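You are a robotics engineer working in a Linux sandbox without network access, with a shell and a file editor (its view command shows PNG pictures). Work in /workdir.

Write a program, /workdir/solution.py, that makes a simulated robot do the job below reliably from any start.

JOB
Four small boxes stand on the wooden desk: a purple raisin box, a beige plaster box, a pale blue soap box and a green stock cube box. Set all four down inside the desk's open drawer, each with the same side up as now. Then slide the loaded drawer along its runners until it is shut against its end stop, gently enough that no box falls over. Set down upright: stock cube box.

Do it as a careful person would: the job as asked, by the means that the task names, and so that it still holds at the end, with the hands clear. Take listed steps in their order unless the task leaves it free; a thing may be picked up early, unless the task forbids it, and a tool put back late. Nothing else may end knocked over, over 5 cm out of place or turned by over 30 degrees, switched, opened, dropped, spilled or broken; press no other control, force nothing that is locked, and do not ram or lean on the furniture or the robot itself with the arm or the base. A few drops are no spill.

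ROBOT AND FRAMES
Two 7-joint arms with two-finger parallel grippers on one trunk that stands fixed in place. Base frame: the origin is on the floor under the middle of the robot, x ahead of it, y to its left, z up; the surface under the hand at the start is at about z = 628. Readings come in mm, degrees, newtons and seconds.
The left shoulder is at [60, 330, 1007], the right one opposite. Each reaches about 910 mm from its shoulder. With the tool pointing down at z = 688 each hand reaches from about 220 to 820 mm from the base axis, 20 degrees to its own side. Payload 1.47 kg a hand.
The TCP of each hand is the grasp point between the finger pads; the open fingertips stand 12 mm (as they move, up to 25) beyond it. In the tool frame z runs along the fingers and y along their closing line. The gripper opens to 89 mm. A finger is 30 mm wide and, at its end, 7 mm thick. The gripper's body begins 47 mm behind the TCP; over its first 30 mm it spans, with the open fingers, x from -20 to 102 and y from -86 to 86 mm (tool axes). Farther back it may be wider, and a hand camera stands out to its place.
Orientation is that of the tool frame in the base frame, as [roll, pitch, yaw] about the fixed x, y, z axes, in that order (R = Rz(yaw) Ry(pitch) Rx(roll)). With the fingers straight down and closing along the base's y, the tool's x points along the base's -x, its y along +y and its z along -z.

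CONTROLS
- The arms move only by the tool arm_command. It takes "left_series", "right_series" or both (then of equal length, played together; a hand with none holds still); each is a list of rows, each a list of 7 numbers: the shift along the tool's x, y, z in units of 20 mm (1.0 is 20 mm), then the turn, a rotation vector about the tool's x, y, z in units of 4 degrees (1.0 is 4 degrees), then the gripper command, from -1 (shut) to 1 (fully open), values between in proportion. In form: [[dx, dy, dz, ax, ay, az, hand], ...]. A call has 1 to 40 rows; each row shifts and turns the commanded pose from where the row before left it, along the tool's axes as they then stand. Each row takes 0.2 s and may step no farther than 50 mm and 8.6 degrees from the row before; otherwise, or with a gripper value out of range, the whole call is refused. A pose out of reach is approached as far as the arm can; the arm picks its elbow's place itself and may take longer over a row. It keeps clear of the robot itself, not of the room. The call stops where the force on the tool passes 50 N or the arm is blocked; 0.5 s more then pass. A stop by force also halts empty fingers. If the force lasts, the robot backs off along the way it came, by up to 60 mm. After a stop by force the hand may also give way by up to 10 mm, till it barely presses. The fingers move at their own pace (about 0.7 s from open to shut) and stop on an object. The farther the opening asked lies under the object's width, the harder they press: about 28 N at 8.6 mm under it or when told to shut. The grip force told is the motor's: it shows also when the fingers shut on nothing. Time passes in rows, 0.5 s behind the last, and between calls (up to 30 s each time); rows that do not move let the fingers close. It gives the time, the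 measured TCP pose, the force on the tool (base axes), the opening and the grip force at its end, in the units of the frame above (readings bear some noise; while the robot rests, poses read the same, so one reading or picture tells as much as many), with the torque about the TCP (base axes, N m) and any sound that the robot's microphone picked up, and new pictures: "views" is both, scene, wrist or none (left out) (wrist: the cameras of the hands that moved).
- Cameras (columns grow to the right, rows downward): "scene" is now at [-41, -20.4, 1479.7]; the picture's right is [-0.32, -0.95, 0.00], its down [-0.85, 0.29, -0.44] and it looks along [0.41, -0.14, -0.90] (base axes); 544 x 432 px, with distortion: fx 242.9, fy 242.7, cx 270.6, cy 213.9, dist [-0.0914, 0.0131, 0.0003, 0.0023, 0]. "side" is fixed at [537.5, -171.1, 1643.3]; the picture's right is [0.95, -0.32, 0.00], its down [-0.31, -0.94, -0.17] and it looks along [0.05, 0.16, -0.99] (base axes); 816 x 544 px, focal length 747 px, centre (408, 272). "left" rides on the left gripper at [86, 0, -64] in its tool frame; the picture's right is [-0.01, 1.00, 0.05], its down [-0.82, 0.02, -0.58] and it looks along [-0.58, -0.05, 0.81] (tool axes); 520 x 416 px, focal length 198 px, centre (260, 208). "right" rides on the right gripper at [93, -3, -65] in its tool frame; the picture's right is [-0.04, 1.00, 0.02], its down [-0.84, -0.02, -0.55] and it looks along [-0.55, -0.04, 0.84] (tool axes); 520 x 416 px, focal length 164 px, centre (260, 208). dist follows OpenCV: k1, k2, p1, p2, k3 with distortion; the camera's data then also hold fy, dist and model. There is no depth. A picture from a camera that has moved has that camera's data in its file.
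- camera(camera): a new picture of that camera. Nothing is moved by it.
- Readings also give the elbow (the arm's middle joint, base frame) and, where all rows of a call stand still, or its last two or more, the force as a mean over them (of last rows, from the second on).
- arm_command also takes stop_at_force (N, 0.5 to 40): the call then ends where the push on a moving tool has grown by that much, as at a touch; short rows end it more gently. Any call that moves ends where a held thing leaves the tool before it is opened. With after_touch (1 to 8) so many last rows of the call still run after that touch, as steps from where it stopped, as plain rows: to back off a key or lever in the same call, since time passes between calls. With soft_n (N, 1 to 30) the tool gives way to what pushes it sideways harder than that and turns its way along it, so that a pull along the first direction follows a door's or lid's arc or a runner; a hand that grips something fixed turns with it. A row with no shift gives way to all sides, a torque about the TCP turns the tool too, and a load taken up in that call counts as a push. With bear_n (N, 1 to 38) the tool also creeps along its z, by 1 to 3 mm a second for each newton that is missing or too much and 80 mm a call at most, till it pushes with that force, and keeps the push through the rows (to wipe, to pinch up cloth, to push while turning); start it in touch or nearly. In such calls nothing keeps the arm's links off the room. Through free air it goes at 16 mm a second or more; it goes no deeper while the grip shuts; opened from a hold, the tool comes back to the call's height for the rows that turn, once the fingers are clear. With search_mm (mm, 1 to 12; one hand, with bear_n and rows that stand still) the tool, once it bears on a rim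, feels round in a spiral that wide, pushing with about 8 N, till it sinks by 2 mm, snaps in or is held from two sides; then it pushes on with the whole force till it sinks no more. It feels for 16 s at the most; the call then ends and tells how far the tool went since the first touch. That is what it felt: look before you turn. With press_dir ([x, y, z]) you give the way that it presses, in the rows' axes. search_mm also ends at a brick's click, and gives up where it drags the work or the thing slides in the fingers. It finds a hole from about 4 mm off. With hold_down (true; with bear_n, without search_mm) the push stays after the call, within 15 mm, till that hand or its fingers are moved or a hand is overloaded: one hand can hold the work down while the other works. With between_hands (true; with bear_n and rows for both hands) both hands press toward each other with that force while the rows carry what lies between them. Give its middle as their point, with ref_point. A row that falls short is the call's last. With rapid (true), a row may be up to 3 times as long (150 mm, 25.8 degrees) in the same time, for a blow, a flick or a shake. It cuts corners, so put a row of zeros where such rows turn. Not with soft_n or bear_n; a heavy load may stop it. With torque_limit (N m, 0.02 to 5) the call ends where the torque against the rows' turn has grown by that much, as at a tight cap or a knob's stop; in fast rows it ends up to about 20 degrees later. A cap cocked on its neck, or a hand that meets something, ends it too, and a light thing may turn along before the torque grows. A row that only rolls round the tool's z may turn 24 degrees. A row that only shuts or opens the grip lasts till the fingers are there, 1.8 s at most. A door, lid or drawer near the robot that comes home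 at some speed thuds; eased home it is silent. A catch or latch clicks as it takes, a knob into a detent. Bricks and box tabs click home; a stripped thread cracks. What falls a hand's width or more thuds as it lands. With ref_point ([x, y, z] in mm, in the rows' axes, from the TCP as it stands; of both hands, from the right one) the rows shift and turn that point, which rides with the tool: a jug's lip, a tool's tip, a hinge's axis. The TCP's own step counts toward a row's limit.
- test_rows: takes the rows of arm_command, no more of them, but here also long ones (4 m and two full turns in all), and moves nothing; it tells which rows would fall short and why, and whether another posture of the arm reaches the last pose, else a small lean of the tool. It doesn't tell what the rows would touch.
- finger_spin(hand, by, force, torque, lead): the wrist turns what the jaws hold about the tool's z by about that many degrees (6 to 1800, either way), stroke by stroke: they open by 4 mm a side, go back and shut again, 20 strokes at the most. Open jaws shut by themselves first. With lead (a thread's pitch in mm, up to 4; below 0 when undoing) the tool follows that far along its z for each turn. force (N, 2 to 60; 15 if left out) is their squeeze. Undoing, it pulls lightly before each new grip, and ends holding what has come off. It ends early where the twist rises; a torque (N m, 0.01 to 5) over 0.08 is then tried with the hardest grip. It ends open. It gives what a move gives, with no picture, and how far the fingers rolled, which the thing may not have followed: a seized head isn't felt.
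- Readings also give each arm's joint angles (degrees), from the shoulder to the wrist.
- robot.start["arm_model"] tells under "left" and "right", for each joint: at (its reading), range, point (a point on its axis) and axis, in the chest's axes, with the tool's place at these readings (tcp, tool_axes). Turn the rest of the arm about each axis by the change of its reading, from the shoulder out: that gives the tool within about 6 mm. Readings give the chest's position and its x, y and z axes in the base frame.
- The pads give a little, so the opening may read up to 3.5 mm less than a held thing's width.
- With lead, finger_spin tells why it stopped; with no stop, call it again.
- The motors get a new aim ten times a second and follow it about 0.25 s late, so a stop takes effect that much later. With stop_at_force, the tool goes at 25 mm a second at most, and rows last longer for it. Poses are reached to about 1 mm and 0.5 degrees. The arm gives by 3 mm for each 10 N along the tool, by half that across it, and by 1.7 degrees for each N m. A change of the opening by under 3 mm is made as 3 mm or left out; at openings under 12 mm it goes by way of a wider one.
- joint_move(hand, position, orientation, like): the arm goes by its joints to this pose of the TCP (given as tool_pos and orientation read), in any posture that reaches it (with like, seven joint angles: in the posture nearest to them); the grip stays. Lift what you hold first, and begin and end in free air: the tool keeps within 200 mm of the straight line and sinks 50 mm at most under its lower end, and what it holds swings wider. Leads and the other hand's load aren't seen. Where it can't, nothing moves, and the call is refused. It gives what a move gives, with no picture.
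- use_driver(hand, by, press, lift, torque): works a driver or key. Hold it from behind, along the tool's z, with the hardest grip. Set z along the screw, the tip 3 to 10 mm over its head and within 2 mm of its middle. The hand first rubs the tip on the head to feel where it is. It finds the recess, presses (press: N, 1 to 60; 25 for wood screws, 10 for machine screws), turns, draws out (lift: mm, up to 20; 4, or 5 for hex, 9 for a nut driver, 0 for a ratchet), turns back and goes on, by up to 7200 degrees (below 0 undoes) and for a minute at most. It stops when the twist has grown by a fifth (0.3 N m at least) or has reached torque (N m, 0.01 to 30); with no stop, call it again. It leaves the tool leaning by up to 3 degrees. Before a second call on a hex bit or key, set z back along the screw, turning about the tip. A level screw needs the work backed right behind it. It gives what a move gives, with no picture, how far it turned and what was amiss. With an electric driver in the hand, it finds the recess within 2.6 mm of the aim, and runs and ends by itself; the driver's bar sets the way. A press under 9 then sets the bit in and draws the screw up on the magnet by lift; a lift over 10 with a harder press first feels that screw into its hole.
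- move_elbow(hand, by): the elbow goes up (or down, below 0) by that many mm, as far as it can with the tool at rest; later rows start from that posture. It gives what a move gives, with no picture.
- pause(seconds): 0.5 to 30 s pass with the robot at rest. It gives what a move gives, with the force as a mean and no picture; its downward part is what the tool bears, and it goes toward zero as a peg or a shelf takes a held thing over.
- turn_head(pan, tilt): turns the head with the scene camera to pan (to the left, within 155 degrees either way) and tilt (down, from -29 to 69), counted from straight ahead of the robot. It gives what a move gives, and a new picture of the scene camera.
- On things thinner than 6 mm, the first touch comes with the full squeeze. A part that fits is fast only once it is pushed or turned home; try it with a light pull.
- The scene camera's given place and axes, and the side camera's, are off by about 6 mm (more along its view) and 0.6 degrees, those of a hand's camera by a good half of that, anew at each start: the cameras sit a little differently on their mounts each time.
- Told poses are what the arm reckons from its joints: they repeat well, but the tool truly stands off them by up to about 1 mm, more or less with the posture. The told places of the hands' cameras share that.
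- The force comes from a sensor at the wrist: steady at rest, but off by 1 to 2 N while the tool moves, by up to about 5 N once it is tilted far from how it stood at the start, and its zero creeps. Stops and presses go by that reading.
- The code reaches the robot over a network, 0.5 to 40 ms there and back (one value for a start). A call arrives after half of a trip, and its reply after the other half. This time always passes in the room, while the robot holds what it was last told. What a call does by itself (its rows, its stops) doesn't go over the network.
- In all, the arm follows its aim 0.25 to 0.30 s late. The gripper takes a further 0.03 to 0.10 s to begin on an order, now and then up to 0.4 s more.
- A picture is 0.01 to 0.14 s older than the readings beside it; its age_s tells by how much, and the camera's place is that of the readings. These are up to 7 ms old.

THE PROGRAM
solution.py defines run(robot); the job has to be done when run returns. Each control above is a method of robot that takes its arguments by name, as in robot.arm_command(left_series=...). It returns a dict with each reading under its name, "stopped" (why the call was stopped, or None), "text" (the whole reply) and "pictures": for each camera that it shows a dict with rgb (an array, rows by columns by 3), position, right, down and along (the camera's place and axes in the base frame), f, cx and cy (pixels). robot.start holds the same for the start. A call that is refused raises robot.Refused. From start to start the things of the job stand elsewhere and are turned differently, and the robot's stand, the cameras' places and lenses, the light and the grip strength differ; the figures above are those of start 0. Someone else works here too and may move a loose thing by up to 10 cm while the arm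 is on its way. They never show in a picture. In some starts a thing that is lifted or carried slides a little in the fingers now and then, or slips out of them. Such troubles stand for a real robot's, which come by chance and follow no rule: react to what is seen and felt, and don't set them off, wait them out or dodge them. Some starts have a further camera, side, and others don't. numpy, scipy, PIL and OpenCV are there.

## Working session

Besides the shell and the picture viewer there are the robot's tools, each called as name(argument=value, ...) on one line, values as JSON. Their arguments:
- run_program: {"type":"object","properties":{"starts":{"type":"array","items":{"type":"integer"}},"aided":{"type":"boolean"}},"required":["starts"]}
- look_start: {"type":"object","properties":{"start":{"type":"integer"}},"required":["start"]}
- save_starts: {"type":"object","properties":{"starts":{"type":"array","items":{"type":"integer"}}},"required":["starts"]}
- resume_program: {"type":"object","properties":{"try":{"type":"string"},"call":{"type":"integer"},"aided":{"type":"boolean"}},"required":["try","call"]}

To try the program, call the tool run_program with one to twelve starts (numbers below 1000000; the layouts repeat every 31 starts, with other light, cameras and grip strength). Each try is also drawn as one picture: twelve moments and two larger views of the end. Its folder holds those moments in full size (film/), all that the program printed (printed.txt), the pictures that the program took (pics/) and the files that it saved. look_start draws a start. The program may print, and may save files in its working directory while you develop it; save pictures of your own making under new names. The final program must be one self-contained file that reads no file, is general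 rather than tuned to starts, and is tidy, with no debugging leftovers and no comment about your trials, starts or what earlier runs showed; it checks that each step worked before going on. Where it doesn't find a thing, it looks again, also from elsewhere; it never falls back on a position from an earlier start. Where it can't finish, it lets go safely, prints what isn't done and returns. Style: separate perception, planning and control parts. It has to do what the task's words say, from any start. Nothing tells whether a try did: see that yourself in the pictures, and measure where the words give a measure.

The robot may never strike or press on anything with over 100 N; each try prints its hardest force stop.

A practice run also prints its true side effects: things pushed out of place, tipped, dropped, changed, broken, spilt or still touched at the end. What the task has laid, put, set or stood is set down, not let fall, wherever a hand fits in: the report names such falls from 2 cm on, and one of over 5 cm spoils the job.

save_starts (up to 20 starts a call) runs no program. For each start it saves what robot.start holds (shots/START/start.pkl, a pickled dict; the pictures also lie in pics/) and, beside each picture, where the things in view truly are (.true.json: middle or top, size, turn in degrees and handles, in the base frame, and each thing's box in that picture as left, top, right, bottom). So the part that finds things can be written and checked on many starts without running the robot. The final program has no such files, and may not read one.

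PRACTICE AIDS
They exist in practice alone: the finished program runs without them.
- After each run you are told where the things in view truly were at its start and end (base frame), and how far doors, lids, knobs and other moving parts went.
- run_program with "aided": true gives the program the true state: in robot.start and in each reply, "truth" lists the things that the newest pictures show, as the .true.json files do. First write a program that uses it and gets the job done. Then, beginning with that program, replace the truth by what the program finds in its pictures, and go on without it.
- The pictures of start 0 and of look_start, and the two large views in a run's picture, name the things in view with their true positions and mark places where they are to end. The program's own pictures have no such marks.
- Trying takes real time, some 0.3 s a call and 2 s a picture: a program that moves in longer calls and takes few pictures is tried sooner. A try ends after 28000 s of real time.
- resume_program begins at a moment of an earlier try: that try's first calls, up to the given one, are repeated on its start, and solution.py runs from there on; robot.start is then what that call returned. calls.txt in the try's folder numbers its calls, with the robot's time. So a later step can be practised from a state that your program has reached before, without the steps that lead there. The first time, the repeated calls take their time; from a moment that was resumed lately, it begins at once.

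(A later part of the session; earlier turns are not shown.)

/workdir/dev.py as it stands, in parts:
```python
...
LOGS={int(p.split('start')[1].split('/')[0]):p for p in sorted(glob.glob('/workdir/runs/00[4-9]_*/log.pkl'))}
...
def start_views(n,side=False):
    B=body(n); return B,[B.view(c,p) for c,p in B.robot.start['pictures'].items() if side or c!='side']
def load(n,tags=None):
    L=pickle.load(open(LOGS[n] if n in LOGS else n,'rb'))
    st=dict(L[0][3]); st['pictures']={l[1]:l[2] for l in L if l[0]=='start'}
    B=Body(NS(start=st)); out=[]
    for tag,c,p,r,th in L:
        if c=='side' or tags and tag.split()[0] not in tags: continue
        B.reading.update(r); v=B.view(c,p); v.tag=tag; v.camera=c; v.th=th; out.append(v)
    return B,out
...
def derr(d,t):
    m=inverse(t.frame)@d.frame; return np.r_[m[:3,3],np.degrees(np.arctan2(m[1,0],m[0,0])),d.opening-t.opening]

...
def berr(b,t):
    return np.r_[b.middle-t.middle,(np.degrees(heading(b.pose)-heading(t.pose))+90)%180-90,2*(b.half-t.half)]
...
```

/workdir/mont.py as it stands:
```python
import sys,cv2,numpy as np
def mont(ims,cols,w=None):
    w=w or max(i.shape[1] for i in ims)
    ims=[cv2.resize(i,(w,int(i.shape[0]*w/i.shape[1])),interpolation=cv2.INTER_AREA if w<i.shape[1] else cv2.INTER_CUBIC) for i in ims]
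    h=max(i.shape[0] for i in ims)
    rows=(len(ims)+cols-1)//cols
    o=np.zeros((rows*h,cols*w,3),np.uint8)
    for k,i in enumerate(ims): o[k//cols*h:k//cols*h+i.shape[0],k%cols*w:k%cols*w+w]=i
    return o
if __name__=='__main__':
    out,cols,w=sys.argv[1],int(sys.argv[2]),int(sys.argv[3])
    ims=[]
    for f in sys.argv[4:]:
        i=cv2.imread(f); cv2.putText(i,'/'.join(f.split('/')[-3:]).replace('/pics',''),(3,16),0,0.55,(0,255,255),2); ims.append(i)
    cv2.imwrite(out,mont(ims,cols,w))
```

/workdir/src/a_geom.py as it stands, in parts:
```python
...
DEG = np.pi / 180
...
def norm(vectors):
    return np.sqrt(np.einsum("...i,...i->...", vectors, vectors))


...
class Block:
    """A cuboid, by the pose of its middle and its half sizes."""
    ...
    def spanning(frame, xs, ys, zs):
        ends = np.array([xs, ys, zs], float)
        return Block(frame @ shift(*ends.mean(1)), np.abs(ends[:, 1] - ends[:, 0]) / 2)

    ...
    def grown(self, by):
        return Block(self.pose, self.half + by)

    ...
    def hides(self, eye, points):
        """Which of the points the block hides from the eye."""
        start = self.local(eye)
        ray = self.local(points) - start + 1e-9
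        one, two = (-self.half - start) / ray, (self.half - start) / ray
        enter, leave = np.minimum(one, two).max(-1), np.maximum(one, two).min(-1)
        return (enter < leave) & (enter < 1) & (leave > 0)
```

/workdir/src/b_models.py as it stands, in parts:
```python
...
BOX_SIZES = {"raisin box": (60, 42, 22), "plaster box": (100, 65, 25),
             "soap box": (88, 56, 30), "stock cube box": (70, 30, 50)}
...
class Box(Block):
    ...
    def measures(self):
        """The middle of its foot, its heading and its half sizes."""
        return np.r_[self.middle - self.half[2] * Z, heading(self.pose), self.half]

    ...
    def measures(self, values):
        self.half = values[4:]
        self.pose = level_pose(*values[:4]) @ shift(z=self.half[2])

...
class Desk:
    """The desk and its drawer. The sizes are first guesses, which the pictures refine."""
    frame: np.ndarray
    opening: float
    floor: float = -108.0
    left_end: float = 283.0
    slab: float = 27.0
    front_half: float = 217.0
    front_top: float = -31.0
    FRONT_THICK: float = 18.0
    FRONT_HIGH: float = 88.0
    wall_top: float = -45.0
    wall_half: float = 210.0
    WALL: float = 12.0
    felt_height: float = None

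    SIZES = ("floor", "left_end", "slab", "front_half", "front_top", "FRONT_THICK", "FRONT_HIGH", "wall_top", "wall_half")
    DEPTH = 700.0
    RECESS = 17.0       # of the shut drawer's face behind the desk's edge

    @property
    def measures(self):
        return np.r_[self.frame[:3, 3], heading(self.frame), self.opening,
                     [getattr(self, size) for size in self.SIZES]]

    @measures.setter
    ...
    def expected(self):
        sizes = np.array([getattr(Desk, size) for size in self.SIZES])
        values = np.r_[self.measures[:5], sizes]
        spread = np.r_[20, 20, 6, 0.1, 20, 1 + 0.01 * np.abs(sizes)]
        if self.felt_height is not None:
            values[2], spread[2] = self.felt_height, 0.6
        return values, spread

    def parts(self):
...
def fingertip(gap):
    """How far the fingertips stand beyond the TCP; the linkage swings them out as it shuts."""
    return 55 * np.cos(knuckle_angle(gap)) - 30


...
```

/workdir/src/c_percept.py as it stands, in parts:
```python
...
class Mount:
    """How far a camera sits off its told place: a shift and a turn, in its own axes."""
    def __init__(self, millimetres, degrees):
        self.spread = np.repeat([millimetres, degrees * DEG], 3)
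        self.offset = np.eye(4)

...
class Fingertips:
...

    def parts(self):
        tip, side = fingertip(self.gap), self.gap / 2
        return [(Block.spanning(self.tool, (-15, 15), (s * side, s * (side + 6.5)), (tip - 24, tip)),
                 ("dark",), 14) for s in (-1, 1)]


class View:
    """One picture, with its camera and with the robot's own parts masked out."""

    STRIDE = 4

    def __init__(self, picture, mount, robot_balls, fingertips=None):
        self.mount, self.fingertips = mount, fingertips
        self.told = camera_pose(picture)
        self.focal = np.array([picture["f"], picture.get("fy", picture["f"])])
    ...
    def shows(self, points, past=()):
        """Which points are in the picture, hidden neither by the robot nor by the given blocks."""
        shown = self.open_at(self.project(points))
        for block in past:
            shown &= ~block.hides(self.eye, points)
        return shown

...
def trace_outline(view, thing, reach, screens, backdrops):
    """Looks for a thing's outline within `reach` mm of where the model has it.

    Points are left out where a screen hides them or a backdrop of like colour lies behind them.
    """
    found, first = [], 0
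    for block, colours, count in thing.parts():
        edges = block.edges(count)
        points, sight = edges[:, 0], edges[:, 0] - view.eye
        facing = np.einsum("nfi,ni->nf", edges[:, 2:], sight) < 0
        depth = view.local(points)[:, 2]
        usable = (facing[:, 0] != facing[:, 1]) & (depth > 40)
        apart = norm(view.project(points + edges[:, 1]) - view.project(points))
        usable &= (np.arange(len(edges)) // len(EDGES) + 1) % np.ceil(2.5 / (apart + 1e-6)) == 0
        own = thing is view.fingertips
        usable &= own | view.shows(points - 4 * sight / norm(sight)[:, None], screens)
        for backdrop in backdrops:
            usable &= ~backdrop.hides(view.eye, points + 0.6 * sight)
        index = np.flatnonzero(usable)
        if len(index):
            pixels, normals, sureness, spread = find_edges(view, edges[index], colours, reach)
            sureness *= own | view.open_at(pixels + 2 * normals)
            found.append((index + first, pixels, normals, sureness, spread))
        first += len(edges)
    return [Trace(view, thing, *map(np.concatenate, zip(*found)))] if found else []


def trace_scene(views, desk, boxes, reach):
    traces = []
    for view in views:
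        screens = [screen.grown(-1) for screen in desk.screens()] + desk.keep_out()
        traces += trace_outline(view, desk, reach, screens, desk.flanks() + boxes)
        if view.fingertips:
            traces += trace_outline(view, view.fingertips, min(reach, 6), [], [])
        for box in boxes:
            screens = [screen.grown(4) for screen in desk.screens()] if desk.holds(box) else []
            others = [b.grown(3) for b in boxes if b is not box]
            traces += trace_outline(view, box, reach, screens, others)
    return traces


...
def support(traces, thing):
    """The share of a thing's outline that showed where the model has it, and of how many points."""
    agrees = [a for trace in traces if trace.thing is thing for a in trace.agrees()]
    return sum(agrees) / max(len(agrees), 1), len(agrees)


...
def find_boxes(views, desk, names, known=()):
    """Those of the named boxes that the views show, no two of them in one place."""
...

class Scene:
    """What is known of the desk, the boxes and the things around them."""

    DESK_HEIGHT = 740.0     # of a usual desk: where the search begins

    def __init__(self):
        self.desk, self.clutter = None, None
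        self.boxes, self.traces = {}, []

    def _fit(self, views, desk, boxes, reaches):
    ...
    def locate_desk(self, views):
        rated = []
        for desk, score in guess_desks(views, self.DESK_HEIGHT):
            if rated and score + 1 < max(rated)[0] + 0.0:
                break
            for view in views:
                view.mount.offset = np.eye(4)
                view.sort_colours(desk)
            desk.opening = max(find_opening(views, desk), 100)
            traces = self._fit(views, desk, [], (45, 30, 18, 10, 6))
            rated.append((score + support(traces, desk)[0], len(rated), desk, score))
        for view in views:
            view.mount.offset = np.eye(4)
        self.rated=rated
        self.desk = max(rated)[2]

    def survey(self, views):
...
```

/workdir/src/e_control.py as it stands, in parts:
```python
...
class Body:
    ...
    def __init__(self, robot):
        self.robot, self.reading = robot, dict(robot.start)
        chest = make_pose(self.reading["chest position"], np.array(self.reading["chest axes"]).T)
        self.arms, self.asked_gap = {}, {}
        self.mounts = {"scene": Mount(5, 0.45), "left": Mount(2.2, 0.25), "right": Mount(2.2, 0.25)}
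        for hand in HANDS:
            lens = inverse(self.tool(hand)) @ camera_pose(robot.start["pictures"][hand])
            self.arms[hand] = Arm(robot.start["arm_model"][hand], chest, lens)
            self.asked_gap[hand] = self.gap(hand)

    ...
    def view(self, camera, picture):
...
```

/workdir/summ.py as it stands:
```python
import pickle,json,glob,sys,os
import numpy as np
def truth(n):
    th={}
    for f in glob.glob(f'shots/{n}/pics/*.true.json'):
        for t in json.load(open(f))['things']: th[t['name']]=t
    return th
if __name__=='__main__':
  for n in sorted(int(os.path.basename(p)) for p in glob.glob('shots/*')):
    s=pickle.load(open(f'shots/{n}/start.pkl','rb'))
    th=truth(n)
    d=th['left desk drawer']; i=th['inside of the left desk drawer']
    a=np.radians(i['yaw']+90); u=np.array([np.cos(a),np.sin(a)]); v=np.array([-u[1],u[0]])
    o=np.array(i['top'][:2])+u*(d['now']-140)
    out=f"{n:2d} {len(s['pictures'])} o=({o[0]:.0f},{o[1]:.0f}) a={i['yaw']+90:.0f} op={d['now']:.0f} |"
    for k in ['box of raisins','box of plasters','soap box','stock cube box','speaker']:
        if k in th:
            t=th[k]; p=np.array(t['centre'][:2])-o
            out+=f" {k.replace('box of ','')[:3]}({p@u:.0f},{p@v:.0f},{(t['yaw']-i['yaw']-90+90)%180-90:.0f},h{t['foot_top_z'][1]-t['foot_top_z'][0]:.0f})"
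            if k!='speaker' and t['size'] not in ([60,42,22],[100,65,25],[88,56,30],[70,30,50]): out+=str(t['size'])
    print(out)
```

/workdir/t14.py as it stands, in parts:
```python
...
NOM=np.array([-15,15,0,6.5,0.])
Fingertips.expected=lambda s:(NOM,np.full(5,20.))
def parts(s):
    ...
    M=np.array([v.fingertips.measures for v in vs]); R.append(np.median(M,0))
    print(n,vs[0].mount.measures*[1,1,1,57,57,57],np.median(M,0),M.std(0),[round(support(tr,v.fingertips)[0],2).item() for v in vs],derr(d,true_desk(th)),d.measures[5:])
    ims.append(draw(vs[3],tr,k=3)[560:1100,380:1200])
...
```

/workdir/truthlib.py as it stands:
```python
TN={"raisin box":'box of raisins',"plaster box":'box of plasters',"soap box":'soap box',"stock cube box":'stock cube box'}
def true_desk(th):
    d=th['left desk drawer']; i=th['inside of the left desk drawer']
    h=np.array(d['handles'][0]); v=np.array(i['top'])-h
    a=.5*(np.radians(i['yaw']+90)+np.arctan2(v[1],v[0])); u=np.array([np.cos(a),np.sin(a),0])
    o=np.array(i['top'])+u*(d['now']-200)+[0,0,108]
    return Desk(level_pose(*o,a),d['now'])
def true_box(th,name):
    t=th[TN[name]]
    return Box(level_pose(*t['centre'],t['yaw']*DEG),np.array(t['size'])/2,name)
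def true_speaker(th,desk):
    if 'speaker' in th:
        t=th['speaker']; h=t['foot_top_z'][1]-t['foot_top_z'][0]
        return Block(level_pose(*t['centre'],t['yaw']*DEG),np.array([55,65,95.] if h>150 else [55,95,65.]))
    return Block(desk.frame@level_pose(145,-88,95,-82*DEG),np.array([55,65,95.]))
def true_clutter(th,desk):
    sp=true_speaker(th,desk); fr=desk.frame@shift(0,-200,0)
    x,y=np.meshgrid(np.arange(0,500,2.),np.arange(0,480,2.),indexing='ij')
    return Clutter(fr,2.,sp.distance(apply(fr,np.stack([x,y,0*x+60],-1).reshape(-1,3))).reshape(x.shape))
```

View /workdir/v/m.png

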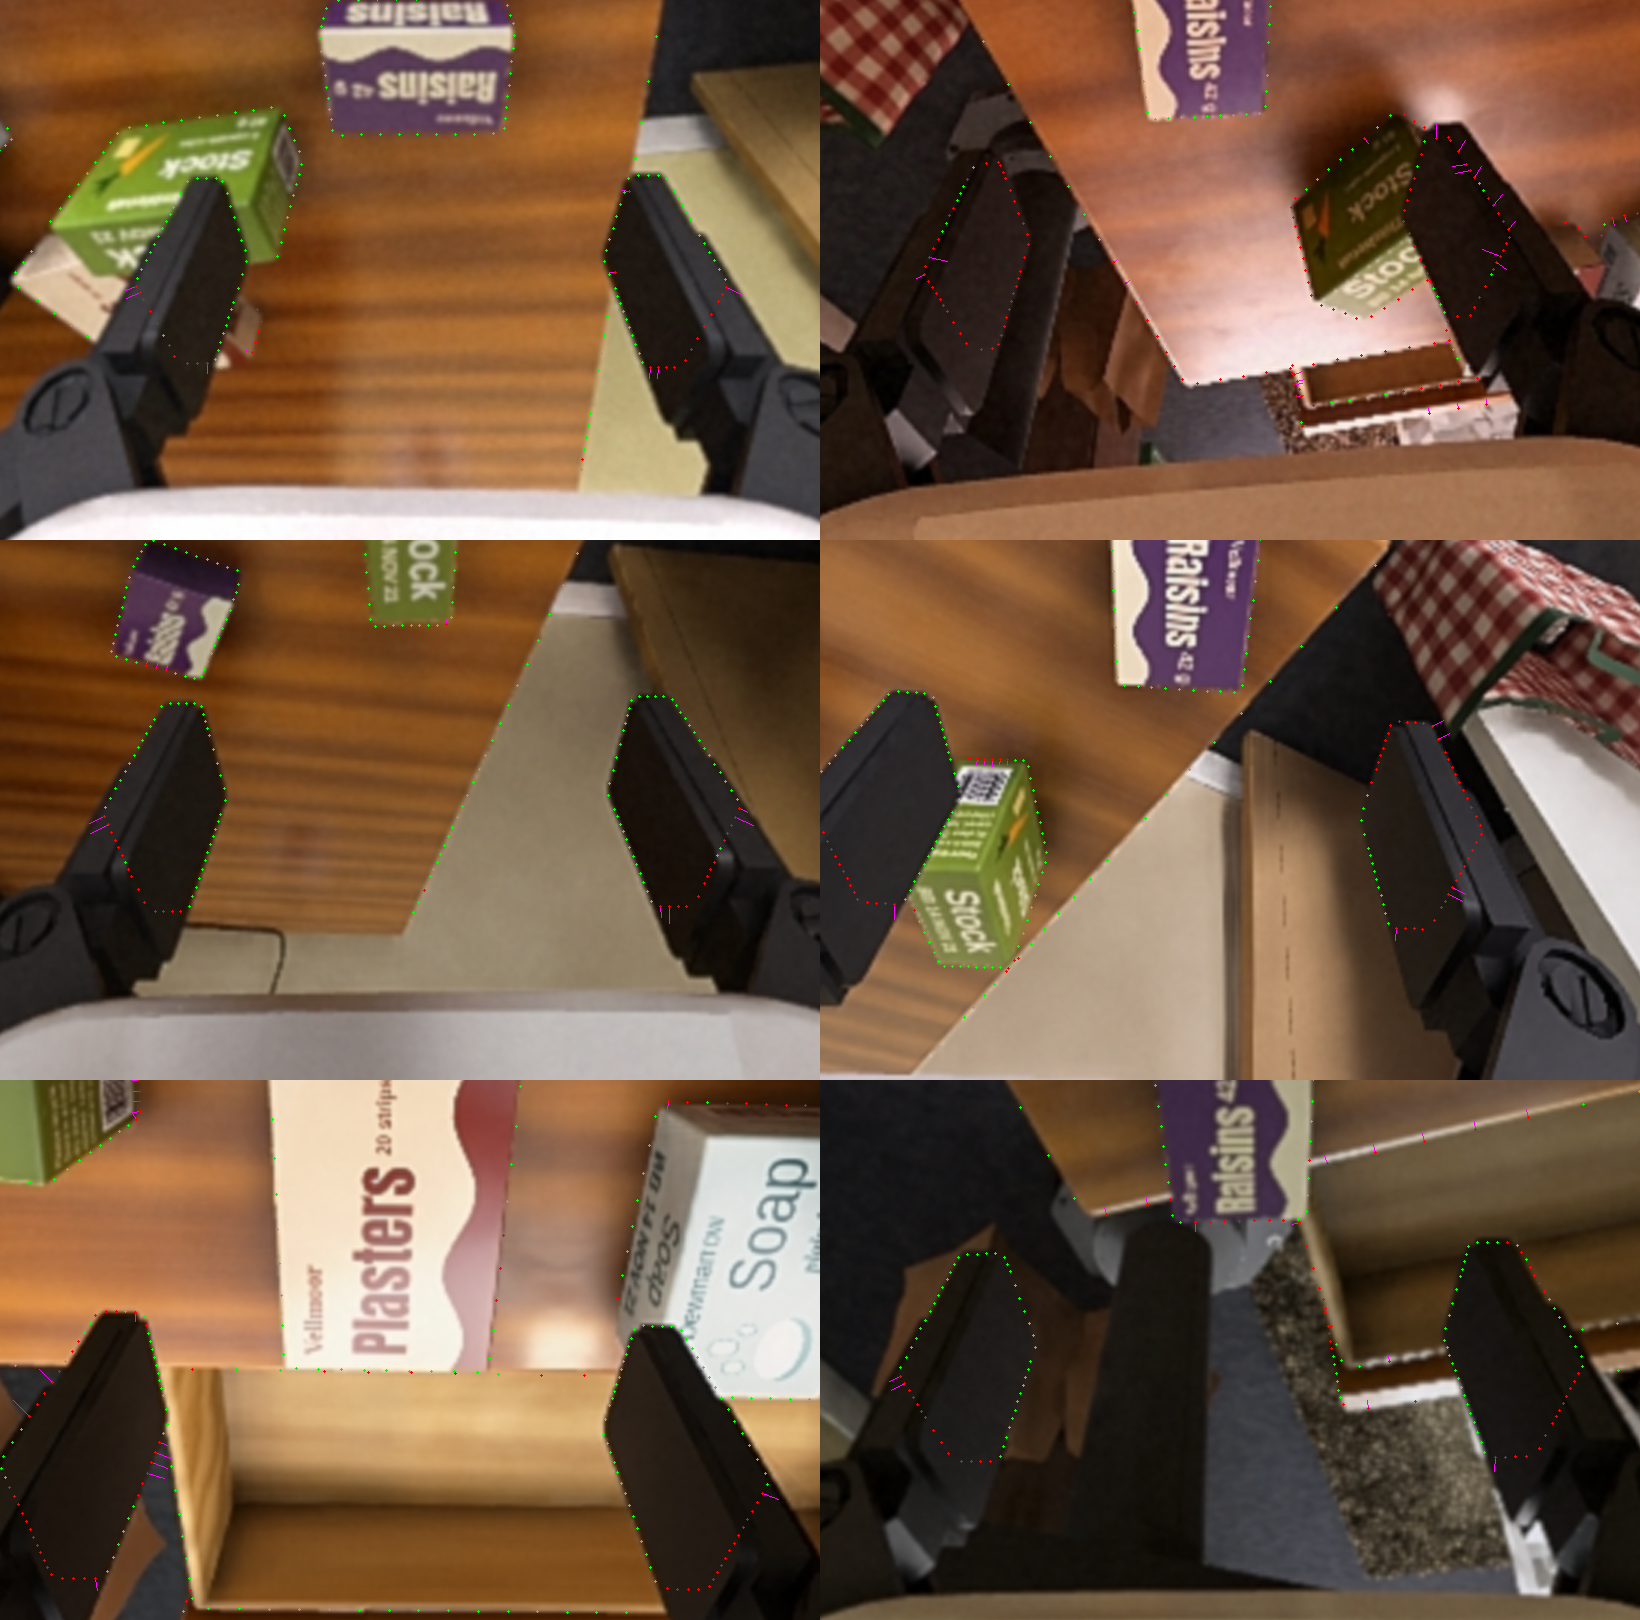

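```bash
cd /workdir && python3 - <<'E'
s=open('/workdir/src/c_percept.py').read()
s=s.replace('''        own = thing is view.fingertips
        usable &= own | view.shows(points - 4 * sight / norm(sight)[:, None], screens)
''','''        own = thing is view.fingertips
        usable &= own | view.shows(points)
        for screen in screens:
            usable &= ~screen.hides(view.eye, points - 4 * sight / norm(sight)[:, None])
''')
s=s.replace("trace_outline(view, view.fingertips, min(reach, 6), [], [])","trace_outline(view, view.fingertips, min(reach, 6), [view.fingertips.roots()], [])")
s=s.replace('''(tip - 24, tip)),
                 ("dark",), 14) for s in (-1, 1)]
''','''(tip - 30, tip)),
                 ("dark",), 14) for s in (-1, 1)]

    def roots(self):
        """Where the pads join the rest of the fingers and have no outline."""
        return Block.spanning(self.tool, (-22, 22), (-70, 70), (-40, fingertip(self.gap) - 27))
''')
s=s.replace("np.repeat([millimetres, degrees * DEG], 3)","np.r_[millimetres * np.array([1, 1, 2]), np.full(3, degrees * DEG)]")
open('/workdir/src/c_percept.py','w').write(s)
s=open('/workdir/src/e_control.py').read()
s=s.replace('''{"scene": Mount(5, 0.45), "left": Mount(2.2, 0.25), "right": Mount(2.2, 0.25)}''','''{"scene": Mount(4, 0.4), "left": Mount(2, 0.22), "right": Mount(2, 0.22)}''')
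open('/workdir/src/e_control.py','w').write(s)
E
sed -i 's/np.full(5,20.)/np.r_[3,3,.01,3,3]/; s/tip-24/tip-30/; s/,derr(d,true_desk(th)),d.measures\[5:\]//' t14.py; python3 t14.py
```

```text
0 [ 2.8 -1.5 -1.8  0.1  0.  -0.5] [-15.   15.1   0.    7.2  -0.5] [0.  0.3 0.  0.3 0.4] [0.98, 0.05, 0.52, 0.98, 1.0]
11 [ 1.8 -0.3 -1.5 -0.3  0.1 -0.1] [-15.   14.8   0.    7.7  -2.2] [0.  0.8 0.  1.4 0.9] [0.86, 0.37, 0.5, 0.26, 0.3]
21 [-0.1  1.3 -7.  -0.2 -0.1 -0. ] [-15.   14.7   0.    7.4  -1.6] [0.  0.7 0.  0.3 0.4] [0.88, 0.41, 0.49, 1.0, 1.0]
12 [-0.6  0.4  1.   0.   0.2  0.1] [-15.   15.2   0.    7.5  -1.9] [0.  0.4 0.  0.3 1. ] [0.21, 0.46, 0.64, 0.53, 0.84]
13 [-0.1 -0.6  2.1 -0.2 -0.4 -0.3] [-15.   15.5   0.    7.5  -2.3] [0.  0.2 0.  0.2 0.1] [0.54, 0.65, 0.54, 0.78, 0.5]
14 [-3.8  1.  -1.  -0.1 -0.4 -0.2] [-15.   14.9   0.    7.7  -1.2] [0.  0.4 0.  0.4 0.3] [0.75, 0.71, 0.72, 0.94, 0.68]
17 [-1.6  4.  -2.9  0.1 -0.   0. ] [-15.   15.7   0.    7.3  -3. ] [0.  0.4 0.  0.5 0.4] [0.77, 0.46, 0.52, 1.0, 0.96]
19 [-1.1  0.6 -4.8 -0.   0.1  0. ] [-15.   15.1   0.    7.5  -2.3] [0.  0.6 0.  0.3 0.3] [0.65, 0.62, 0.5, 0.98, 0.29]
24 [-1.8  0.1 -3.9  0.1  0.1 -0.1] [-15.   15.5   0.    7.3  -2.7] [0.  0.2 0.  0.2 0.3] [0.5, 0.77, 0.85, 1.0, 1.0]
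25 [ 2.6 -2.  -8.3 -0.1  0.2  0.2] [-15.   15.2   0.    6.4  -2.5] [0.  0.5 0.  0.5 0.3] [0.74, 0.57, 0.71, 0.9, 0.75]
3 [-0.  -0.5  5.5  0.1  0.2 -0. ] [-15.   15.1   0.    7.   -2.2] [0.  0.3 0.  0.3 1.2] [0.39, 0.78, 0.77, 0.9, 1.0]
8 [ 2.4  2.3 -2.5  0.1 -0.2  0. ] [-15.   15.2   0.    7.1  -1.6] [0.  0.3 0.  0.3 0.3] [0.46, 0.7, 0.48, 0.95, 0.82]
9 [0.3 2.4 2.5 0.1 0.2 0.2] [-15.   15.1   0.    7.4  -1.9] [0.  0.7 0.  1.5 0.3] [0.46, 0.73, 0.8, 0.5, 0.92]
[-15.   15.2   0.    7.3  -2. ] [0.  0.3 0.  0.3 0.6]
```

```bash
cd /workdir && python3 - <<'E'
s=open('/workdir/src/c_percept.py').read()
a=s.index('    def parts(self):\n        tip, side'); b=s.index('class View:')
s=s[:a]+'''    def _pads(self, start, end):
        tip, side = fingertip(self.gap), self.gap / 2
        return [Block.spanning(self.tool, (-15, 15), (s * side, s * (side + 7.3)),
                               (tip - start, tip - end)) for s in (-1, 1)]

    def parts(self):
        return [(pad, ("dark",), 14) for pad in self._pads(2, 32)]

    def roots(self):
        """Where the pads join the rest of the fingers and have no outline."""
        return [root.grown(4) for root in self._pads(32, 32)]


'''+s[b:]
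s=s.replace("[view.fingertips.roots()]","view.fingertips.roots()")
open('/workdir/src/c_percept.py','w').write(s)
E
sed -i 's/^NOM=.*/NOM=np.array([-15,15,0,7.3,-2.])/' t14.py; python3 t14.py | cut -c1-120
```

```text
0 [ 2.7 -1.3 -1.8  0.2  0.1 -0.5] [-13.6  15.3   0.    7.4  -0.9] [0.5 0.5 0.  0.4 0.1] [0.74, 0.32, 0.54, 0.94, 0.95]
11 [ 1.7 -0.2 -1.6 -0.3  0.1 -0.1] [-14.4  14.8   0.    7.8  -2.7] [0.4 0.7 0.  1.3 0.3] [0.84, 0.4, 0.5, 0.19, 0.34]
21 [-0.2  1.5 -7.1 -0.2 -0.1 -0. ] [-14.3  14.6   0.    7.5  -1.9] [0.5 0.8 0.  0.1 0.4] [0.88, 0.46, 0.61, 1.0, 1.0]
12 [-0.7  0.5  1.   0.   0.2  0.1] [-14.1  15.3   0.    7.6  -2. ] [0.5 0.1 0.  0.2 0.1] [0.23, 0.51, 0.65, 0.69, 0.61]
13 [-0.1 -0.5  2.1 -0.2 -0.4 -0.3] [-14.   15.5   0.    7.7  -2.5] [0.4 0.3 0.  0.1 0.1] [0.45, 0.61, 0.58, 0.78, 0.49]
14 [-3.8  1.  -1.  -0.1 -0.4 -0.2] [-13.9  14.8  -0.    7.7  -1.3] [0.6 0.5 0.  0.4 0.4] [0.61, 0.7, 0.69, 0.94, 0.71]
17 [-1.7  4.1 -3.   0.1 -0.   0. ] [-13.6  15.6   0.    7.5  -3.1] [1.1 0.4 0.  0.4 0.4] [0.63, 0.34, 0.54, 0.93, 0.93]
19 [-1.1  0.6 -4.8 -0.   0.2  0. ] [-13.6  15.3   0.    7.8  -2.5] [0.2 0.6 0.  0.3 0.3] [0.6, 0.58, 0.65, 0.99, 0.31]
24 [-1.9  0.2 -3.8  0.1  0.1 -0.1] [-12.6  15.4   0.    7.3  -2.8] [0.8 0.2 0.  0.2 0.3] [0.51, 0.56, 0.87, 0.9, 0.97]
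25 [ 2.5 -1.7 -8.2 -0.1  0.2  0.2] [-13.3  15.2   0.    8.2  -2.8] [0.8 0.5 0.  1.1 0.3] [0.52, 0.59, 0.78, 0.8, 0.72]
3 [-0.1 -0.4  5.5  0.2  0.3 -0. ] [-13.2  15.    0.    7.1  -2.3] [1.4 0.2 0.  0.3 0.6] [0.31, 0.66, 0.75, 0.94, 1.0]
8 [ 2.4  2.4 -2.6  0.1 -0.2  0. ] [-13.7  15.4   0.    7.2  -1.8] [0.3 0.4 0.  0.3 0.3] [0.59, 0.68, 0.44, 0.98, 0.89]
9 [0.4 2.5 2.4 0.1 0.2 0.2] [-13.4  15.    0.    7.5  -2. ] [1.  0.4 0.  0.2 0.2] [0.47, 0.65, 0.6, 0.52, 0.84]
[-13.7  15.2   0.    7.6  -2.2] [0.5 0.3 0.  0.3 0.6]
```

```bash
cd /workdir && python3 - <<'E'
s=open('/workdir/src/c_percept.py').read()
s=s.replace("(-15, 15), (s * side, s * (side + 7.3))","(-13.7, 15.2), (s * side, s * (side + 7.6))").replace("self._pads(2, 32)","self._pads(2.2, 32)")
s=s.replace("            rated.append((score + support(traces, desk)[0], len(rated), desk, score))","""            share, count = support(traces, desk)
            boxes = find_boxes(views, desk, BOX_SIZES)
            rated.append((score + share * min(count / 200, 1) + len(boxes) / 8, len(rated), desk, score, share,count,len(boxes)))""")
s=s.replace("if rated and score + 1 < max(rated)[0] + 0.0:","if rated and score + 1.5 < max(rated)[0] - EXTRA:").replace("class Scene:","EXTRA=0\nclass Scene:")
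open('/workdir/src/c_percept.py','w').write(s)
s=open('/workdir/src/b_models.py').read()
s=s.replace('''        values = np.r_[self.measures[:5], sizes]
        spread = np.r_[20, 20, 6, 0.1, 20, 1 + 0.01 * np.abs(sizes)]
        if self.felt_height is not None:
            values[2], spread[2] = self.felt_height, 0.6
        return values, spread
''','''        return np.r_[self.measures[:5], sizes], np.r_[20, 20, 6, 0.1, 20, 1 + 0.01 * np.abs(sizes)]
''').replace("    felt_height: float = None\n","")
a=s.index('    left_end: float'); b=s.index('    DEPTH = 700')
s=s[:a]+'''    left_end: float = 282.0
    slab: float = 27.0
    front_half: float = 217.0
    front_top: float = -30.5
    wall_half: float = 211.5
    wall_top: float = -46.0

    SIZES = ("floor", "left_end", "slab", "front_half", "front_top", "wall_half", "wall_top")
    FRONT_THICK = 19.0
    FRONT_HIGH = 88.0
    WALL = 12.0
'''+s[b:]
open('/workdir/src/b_models.py','w').write(s)
E
cat > t11.py <<'E'
from dev import *
M=[]
for n in (map(int,sys.argv[1:]) if sys.argv[1:] else LOGS):
    B,vs=load(n,['start','sv']); th=vs[-1].th; t=true_desk(th); S=Scene(); t0=time.time()
    S.locate_desk(vs[:3]); t1=time.time()
    S.survey(vs[3:])
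    print(n,derr(S.desk,t),'%.2f %d'%support(S.traces,S.desk),f'{t1-t0:.1f}s {time.time()-t1:.1f}s',*[f"| {k[:3]} {norm(berr(b,true_box(th,k))[:3]):.1f} s{support(S.traces,b)[0]:.2f}" for k,b in S.boxes.items()])
E
cat > t8.py <<'E'
from dev import *
import dev; dev.EXTRA=9
for n in (map(int,sys.argv[1:]) if sys.argv[1:] else range(40)):
    B,vs=start_views(n); t=true_desk(truth(n)); S=Scene(); S.locate_desk(vs)
    ok=[r for r in S.rated if np.abs(derr(r[2],t)).max()<40]; no=[r for r in S.rated if r not in ok]
    print(n,derr(S.desk,t).round(),*["%.2f=%.2f %.2f %d %d |"%(max(g)[0],*max(g)[3:]) if g else 'none |' for g in (ok,no)])
E
python3 t11.py > v/o1.txt 2>&1 & python3 t8.py > v/o2.txt 2>&1; wait; cat v/o1.txt v/o2.txt
```

```text
0 [ 1.3 -0.8  0.6 -0.1  0.2] 0.92 330 2.4s 1.7s | rai 1.0 s0.96 | pla 2.1 s0.82 | soa 1.6 s0.94 | sto 1.4 s0.95
11 [ 1.4  1.6 -0.1 -0.2  0.8] 0.80 302 2.3s 1.9s | rai 1.0 s0.95 | pla 0.8 s0.72 | soa 0.9 s0.83 | sto 1.6 s0.85
21 [ 3.   0.6 -0.4 -0.2  1.7] 0.75 290 2.4s 1.8s | rai 0.4 s0.84 | pla 0.9 s0.75 | soa 0.8 s0.87 | sto 1.4 s0.79
12 [ 0.8 -0.7 -0.7 -0.   0.2] 0.84 328 2.3s 1.8s | rai 1.5 s0.80 | pla 0.6 s0.89 | soa 0.8 s0.85 | sto 0.9 s0.89
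13 [ 0.6  0.8  0.2  0.1 -0.1] 0.87 368 2.4s 1.8s | rai 0.8 s0.90 | pla 0.9 s0.80 | soa 0.8 s0.90 | sto 1.0 s0.77
14 [ 0.4  0.1  0.6 -0.3 -1.2] 0.77 312 2.3s 1.7s | rai 1.6 s0.89 | pla 1.2 s0.87 | soa 0.8 s0.91 | sto 0.7 s0.91
17 [-0.1  0.3  0.1  0.2 -0.7] 0.85 334 2.3s 1.7s | rai 2.1 s0.78 | pla 0.5 s0.62 | soa 1.3 s0.82 | sto 1.5 s0.89
19 [ 1.1 -0.7  0.  -0.3  0.6] 0.80 323 2.2s 1.5s | rai 0.4 s0.85 | pla 1.2 s0.99 | soa 1.0 s0.97 | sto 1.0 s1.00
24 [ 0.7  0.1 -0.6 -0.1 -0.1] 0.83 278 2.3s 1.5s | rai 0.7 s0.93 | pla 0.6 s0.94 | soa 1.0 s0.97 | sto 1.2 s0.95
25 [ 2.9  1.3  0.2  0.  -0.9] 0.82 312 2.4s 1.6s | rai 1.5 s0.81 | pla 1.9 s0.73 | soa 1.8 s0.78 | sto 2.4 s0.82
3 [ 0.5 -0.2  0.6  0.  -0.5] 0.84 329 5.7s 1.5s | rai 0.8 s0.87 | pla 1.6 s0.89 | soa 1.1 s0.83 | sto 1.3 s0.74
8 [ 2.4  0.8  0.2 -0.5  0.3] 0.73 326 6.0s 1.7s | rai 1.9 s0.89 | pla 0.8 s0.85 | soa 1.3 s0.93 | sto 1.4 s0.97
9 [4.7 0.1 1.3 0.2 3.4] 0.58 324 5.5s 2.0s | rai 2.0 s0.80 | pla 0.9 s0.82 | soa 1.7 s0.97 | sto 1.7 s0.93
0 [-1. -1.  3. -0. -1.] 2.29=0.86 0.93 278 4 | 1.75=0.51 0.73 270 4 |
1 [ 4. -3. -3. -0.  1.] 2.24=0.82 0.92 287 4 | 1.71=0.50 0.72 270 4 |
2 [ 0. -2.  1. -0.  1.] 2.13=0.76 0.87 243 4 | 1.51=0.44 0.70 274 3 |
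3 [ 0.  1.  2. -0. -0.] 1.53=0.41 0.86 146 4 | 0.95=0.46 0.53 45 3 |
4 [-1. -1.  0. -0. -0.] 2.17=0.78 0.89 232 4 | 1.45=0.38 0.57 237 4 |
5 [-3. -3.  5. -0. -0.] 2.18=0.75 0.93 282 4 | 1.64=0.46 0.68 286 4 |
6 [-1.  1.  2. -0. -1.] 2.13=0.78 0.92 184 4 | 1.56=0.38 0.69 195 4 |
7 [-1.  3. -1. -0. -0.] 1.96=0.64 0.82 216 4 | 1.52=0.40 0.63 241 4 |
8 [-7.  5. 10. -0. -2.] 1.51=0.49 0.87 118 4 | 1.01=0.37 0.14 235 4 |
9 [ 7. -1. 11. -0.  2.] 1.51=0.61 0.92 88 4 | 1.16=0.38 0.66 83 4 |
10 [ 1.  2. -4. -0.  3.] 2.17=0.73 0.94 253 4 | 1.65=0.53 0.62 238 4 |
11 [ 2.  0. -3. -0.  3.] 2.14=0.74 0.89 228 4 | 1.54=0.39 0.65 243 4 |
12 [ 1.  0. -2. -0.  1.] 2.12=0.73 0.90 268 4 | 1.43=0.46 0.73 128 4 |
13 [ 4.  1. -4.  0.  3.] 2.16=0.79 0.87 303 4 | 1.49=0.41 0.76 151 4 |
14 [ 1. -2. -3. -0.  2.] 1.93=0.76 0.80 227 3 | 1.29=0.38 0.66 252 2 |
15 [ 0. -1.  1. -0. -1.] 2.13=0.80 0.95 267 3 | 1.46=0.46 0.63 246 3 |
16 [-1.  1. -0. -0.  1.] 2.12=0.71 0.91 237 4 | 1.29=0.37 0.74 113 4 |
17 [-1. -0.  2. -0. -2.] 2.05=0.78 0.90 244 3 | 1.51=0.55 0.59 239 3 |
18 [-1. -2.  0. -0.  1.] 1.96=0.65 0.85 189 4 | 1.29=0.34 0.65 138 4 |
19 [  8.  -5. -11.   0.   7.] 2.16=0.74 0.93 217 4 | 1.48=0.45 0.65 237 3 |
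20 [ 1. -0.  2. -0.  1.] 2.19=0.77 0.92 262 4 | 1.57=0.44 0.93 136 4 |
21 [-0.  3. -2. -0.  1.] 2.19=0.79 0.90 206 4 | 1.60=0.39 0.71 217 4 |
22 [0. 1. 0. 0. 1.] 2.16=0.74 0.92 237 4 | 1.77=0.53 0.77 193 4 |
23 [-2.  0.  3. -0. -1.] 2.16=0.82 0.84 268 4 | 0.91=0.45 0.40 45 3 |
24 [ 0.  0. -1.  0.  0.] 2.11=0.84 0.89 302 3 | 1.49=0.44 0.95 142 3 |
25 [ 2. -1. -3. -0.  2.] 2.09=0.65 0.94 231 4 | 1.14=0.37 0.62 85 4 |
26 [ 2. -1. -2. -0.  2.] 2.07=0.77 0.93 368 3 | 1.64=0.38 0.96 160 4 |
27 [ 2.  2. -2.  0.  0.] 2.07=0.80 0.89 297 3 | 1.46=0.47 0.74 319 2 |
28 [ 3. -2. -1. -0.  2.] 2.14=0.69 0.95 280 4 | 0.91=0.43 0.18 125 3 |
29 [ 1.  2. -3.  0.  2.] 1.95=0.61 0.83 201 4 | 1.40=0.39 0.53 194 4 |
30 [-2. -3.  3. -0. -1.] 2.15=0.72 0.93 256 4 | 1.15=0.40 0.31 156 4 |
31 [ 1. -0. -1.  0.  1.] 2.23=0.80 0.93 223 4 | 1.39=0.44 0.70 236 2 |
32 [ 2. -0. -0. -0.  1.] 2.13=0.83 0.93 252 3 | 1.48=0.50 0.61 251 3 |
33 [ 1. -1. -3. -0.  1.] 2.15=0.78 0.87 300 4 | 1.54=0.39 0.93 139 4 |
34 [-3.  3.  2. -0. -2.] 1.81=0.69 0.95 132 4 | 0.91=0.39 0.38 142 2 |
35 [-3. -4.  1. -0. -1.] 2.07=0.67 0.90 236 4 | 1.34=0.47 0.63 246 2 |
36 [-5.  1.  3. -0.  0.] 2.16=0.72 0.95 259 4 | 1.62=0.42 0.69 252 4 |
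37 [ 1.  1. -0. -1.  1.] 1.93=0.77 0.85 156 4 | 0.93=0.52 0.74 43 2 |
38 [-2. -1.  1. -0. -1.] 2.16=0.75 0.91 214 4 | 1.47=0.40 0.69 213 3 |
39 [-1.  2.  3. -0.  1.] 1.76=0.48 0.92 170 4 | 1.06=0.45 0.55 87 3 |
```

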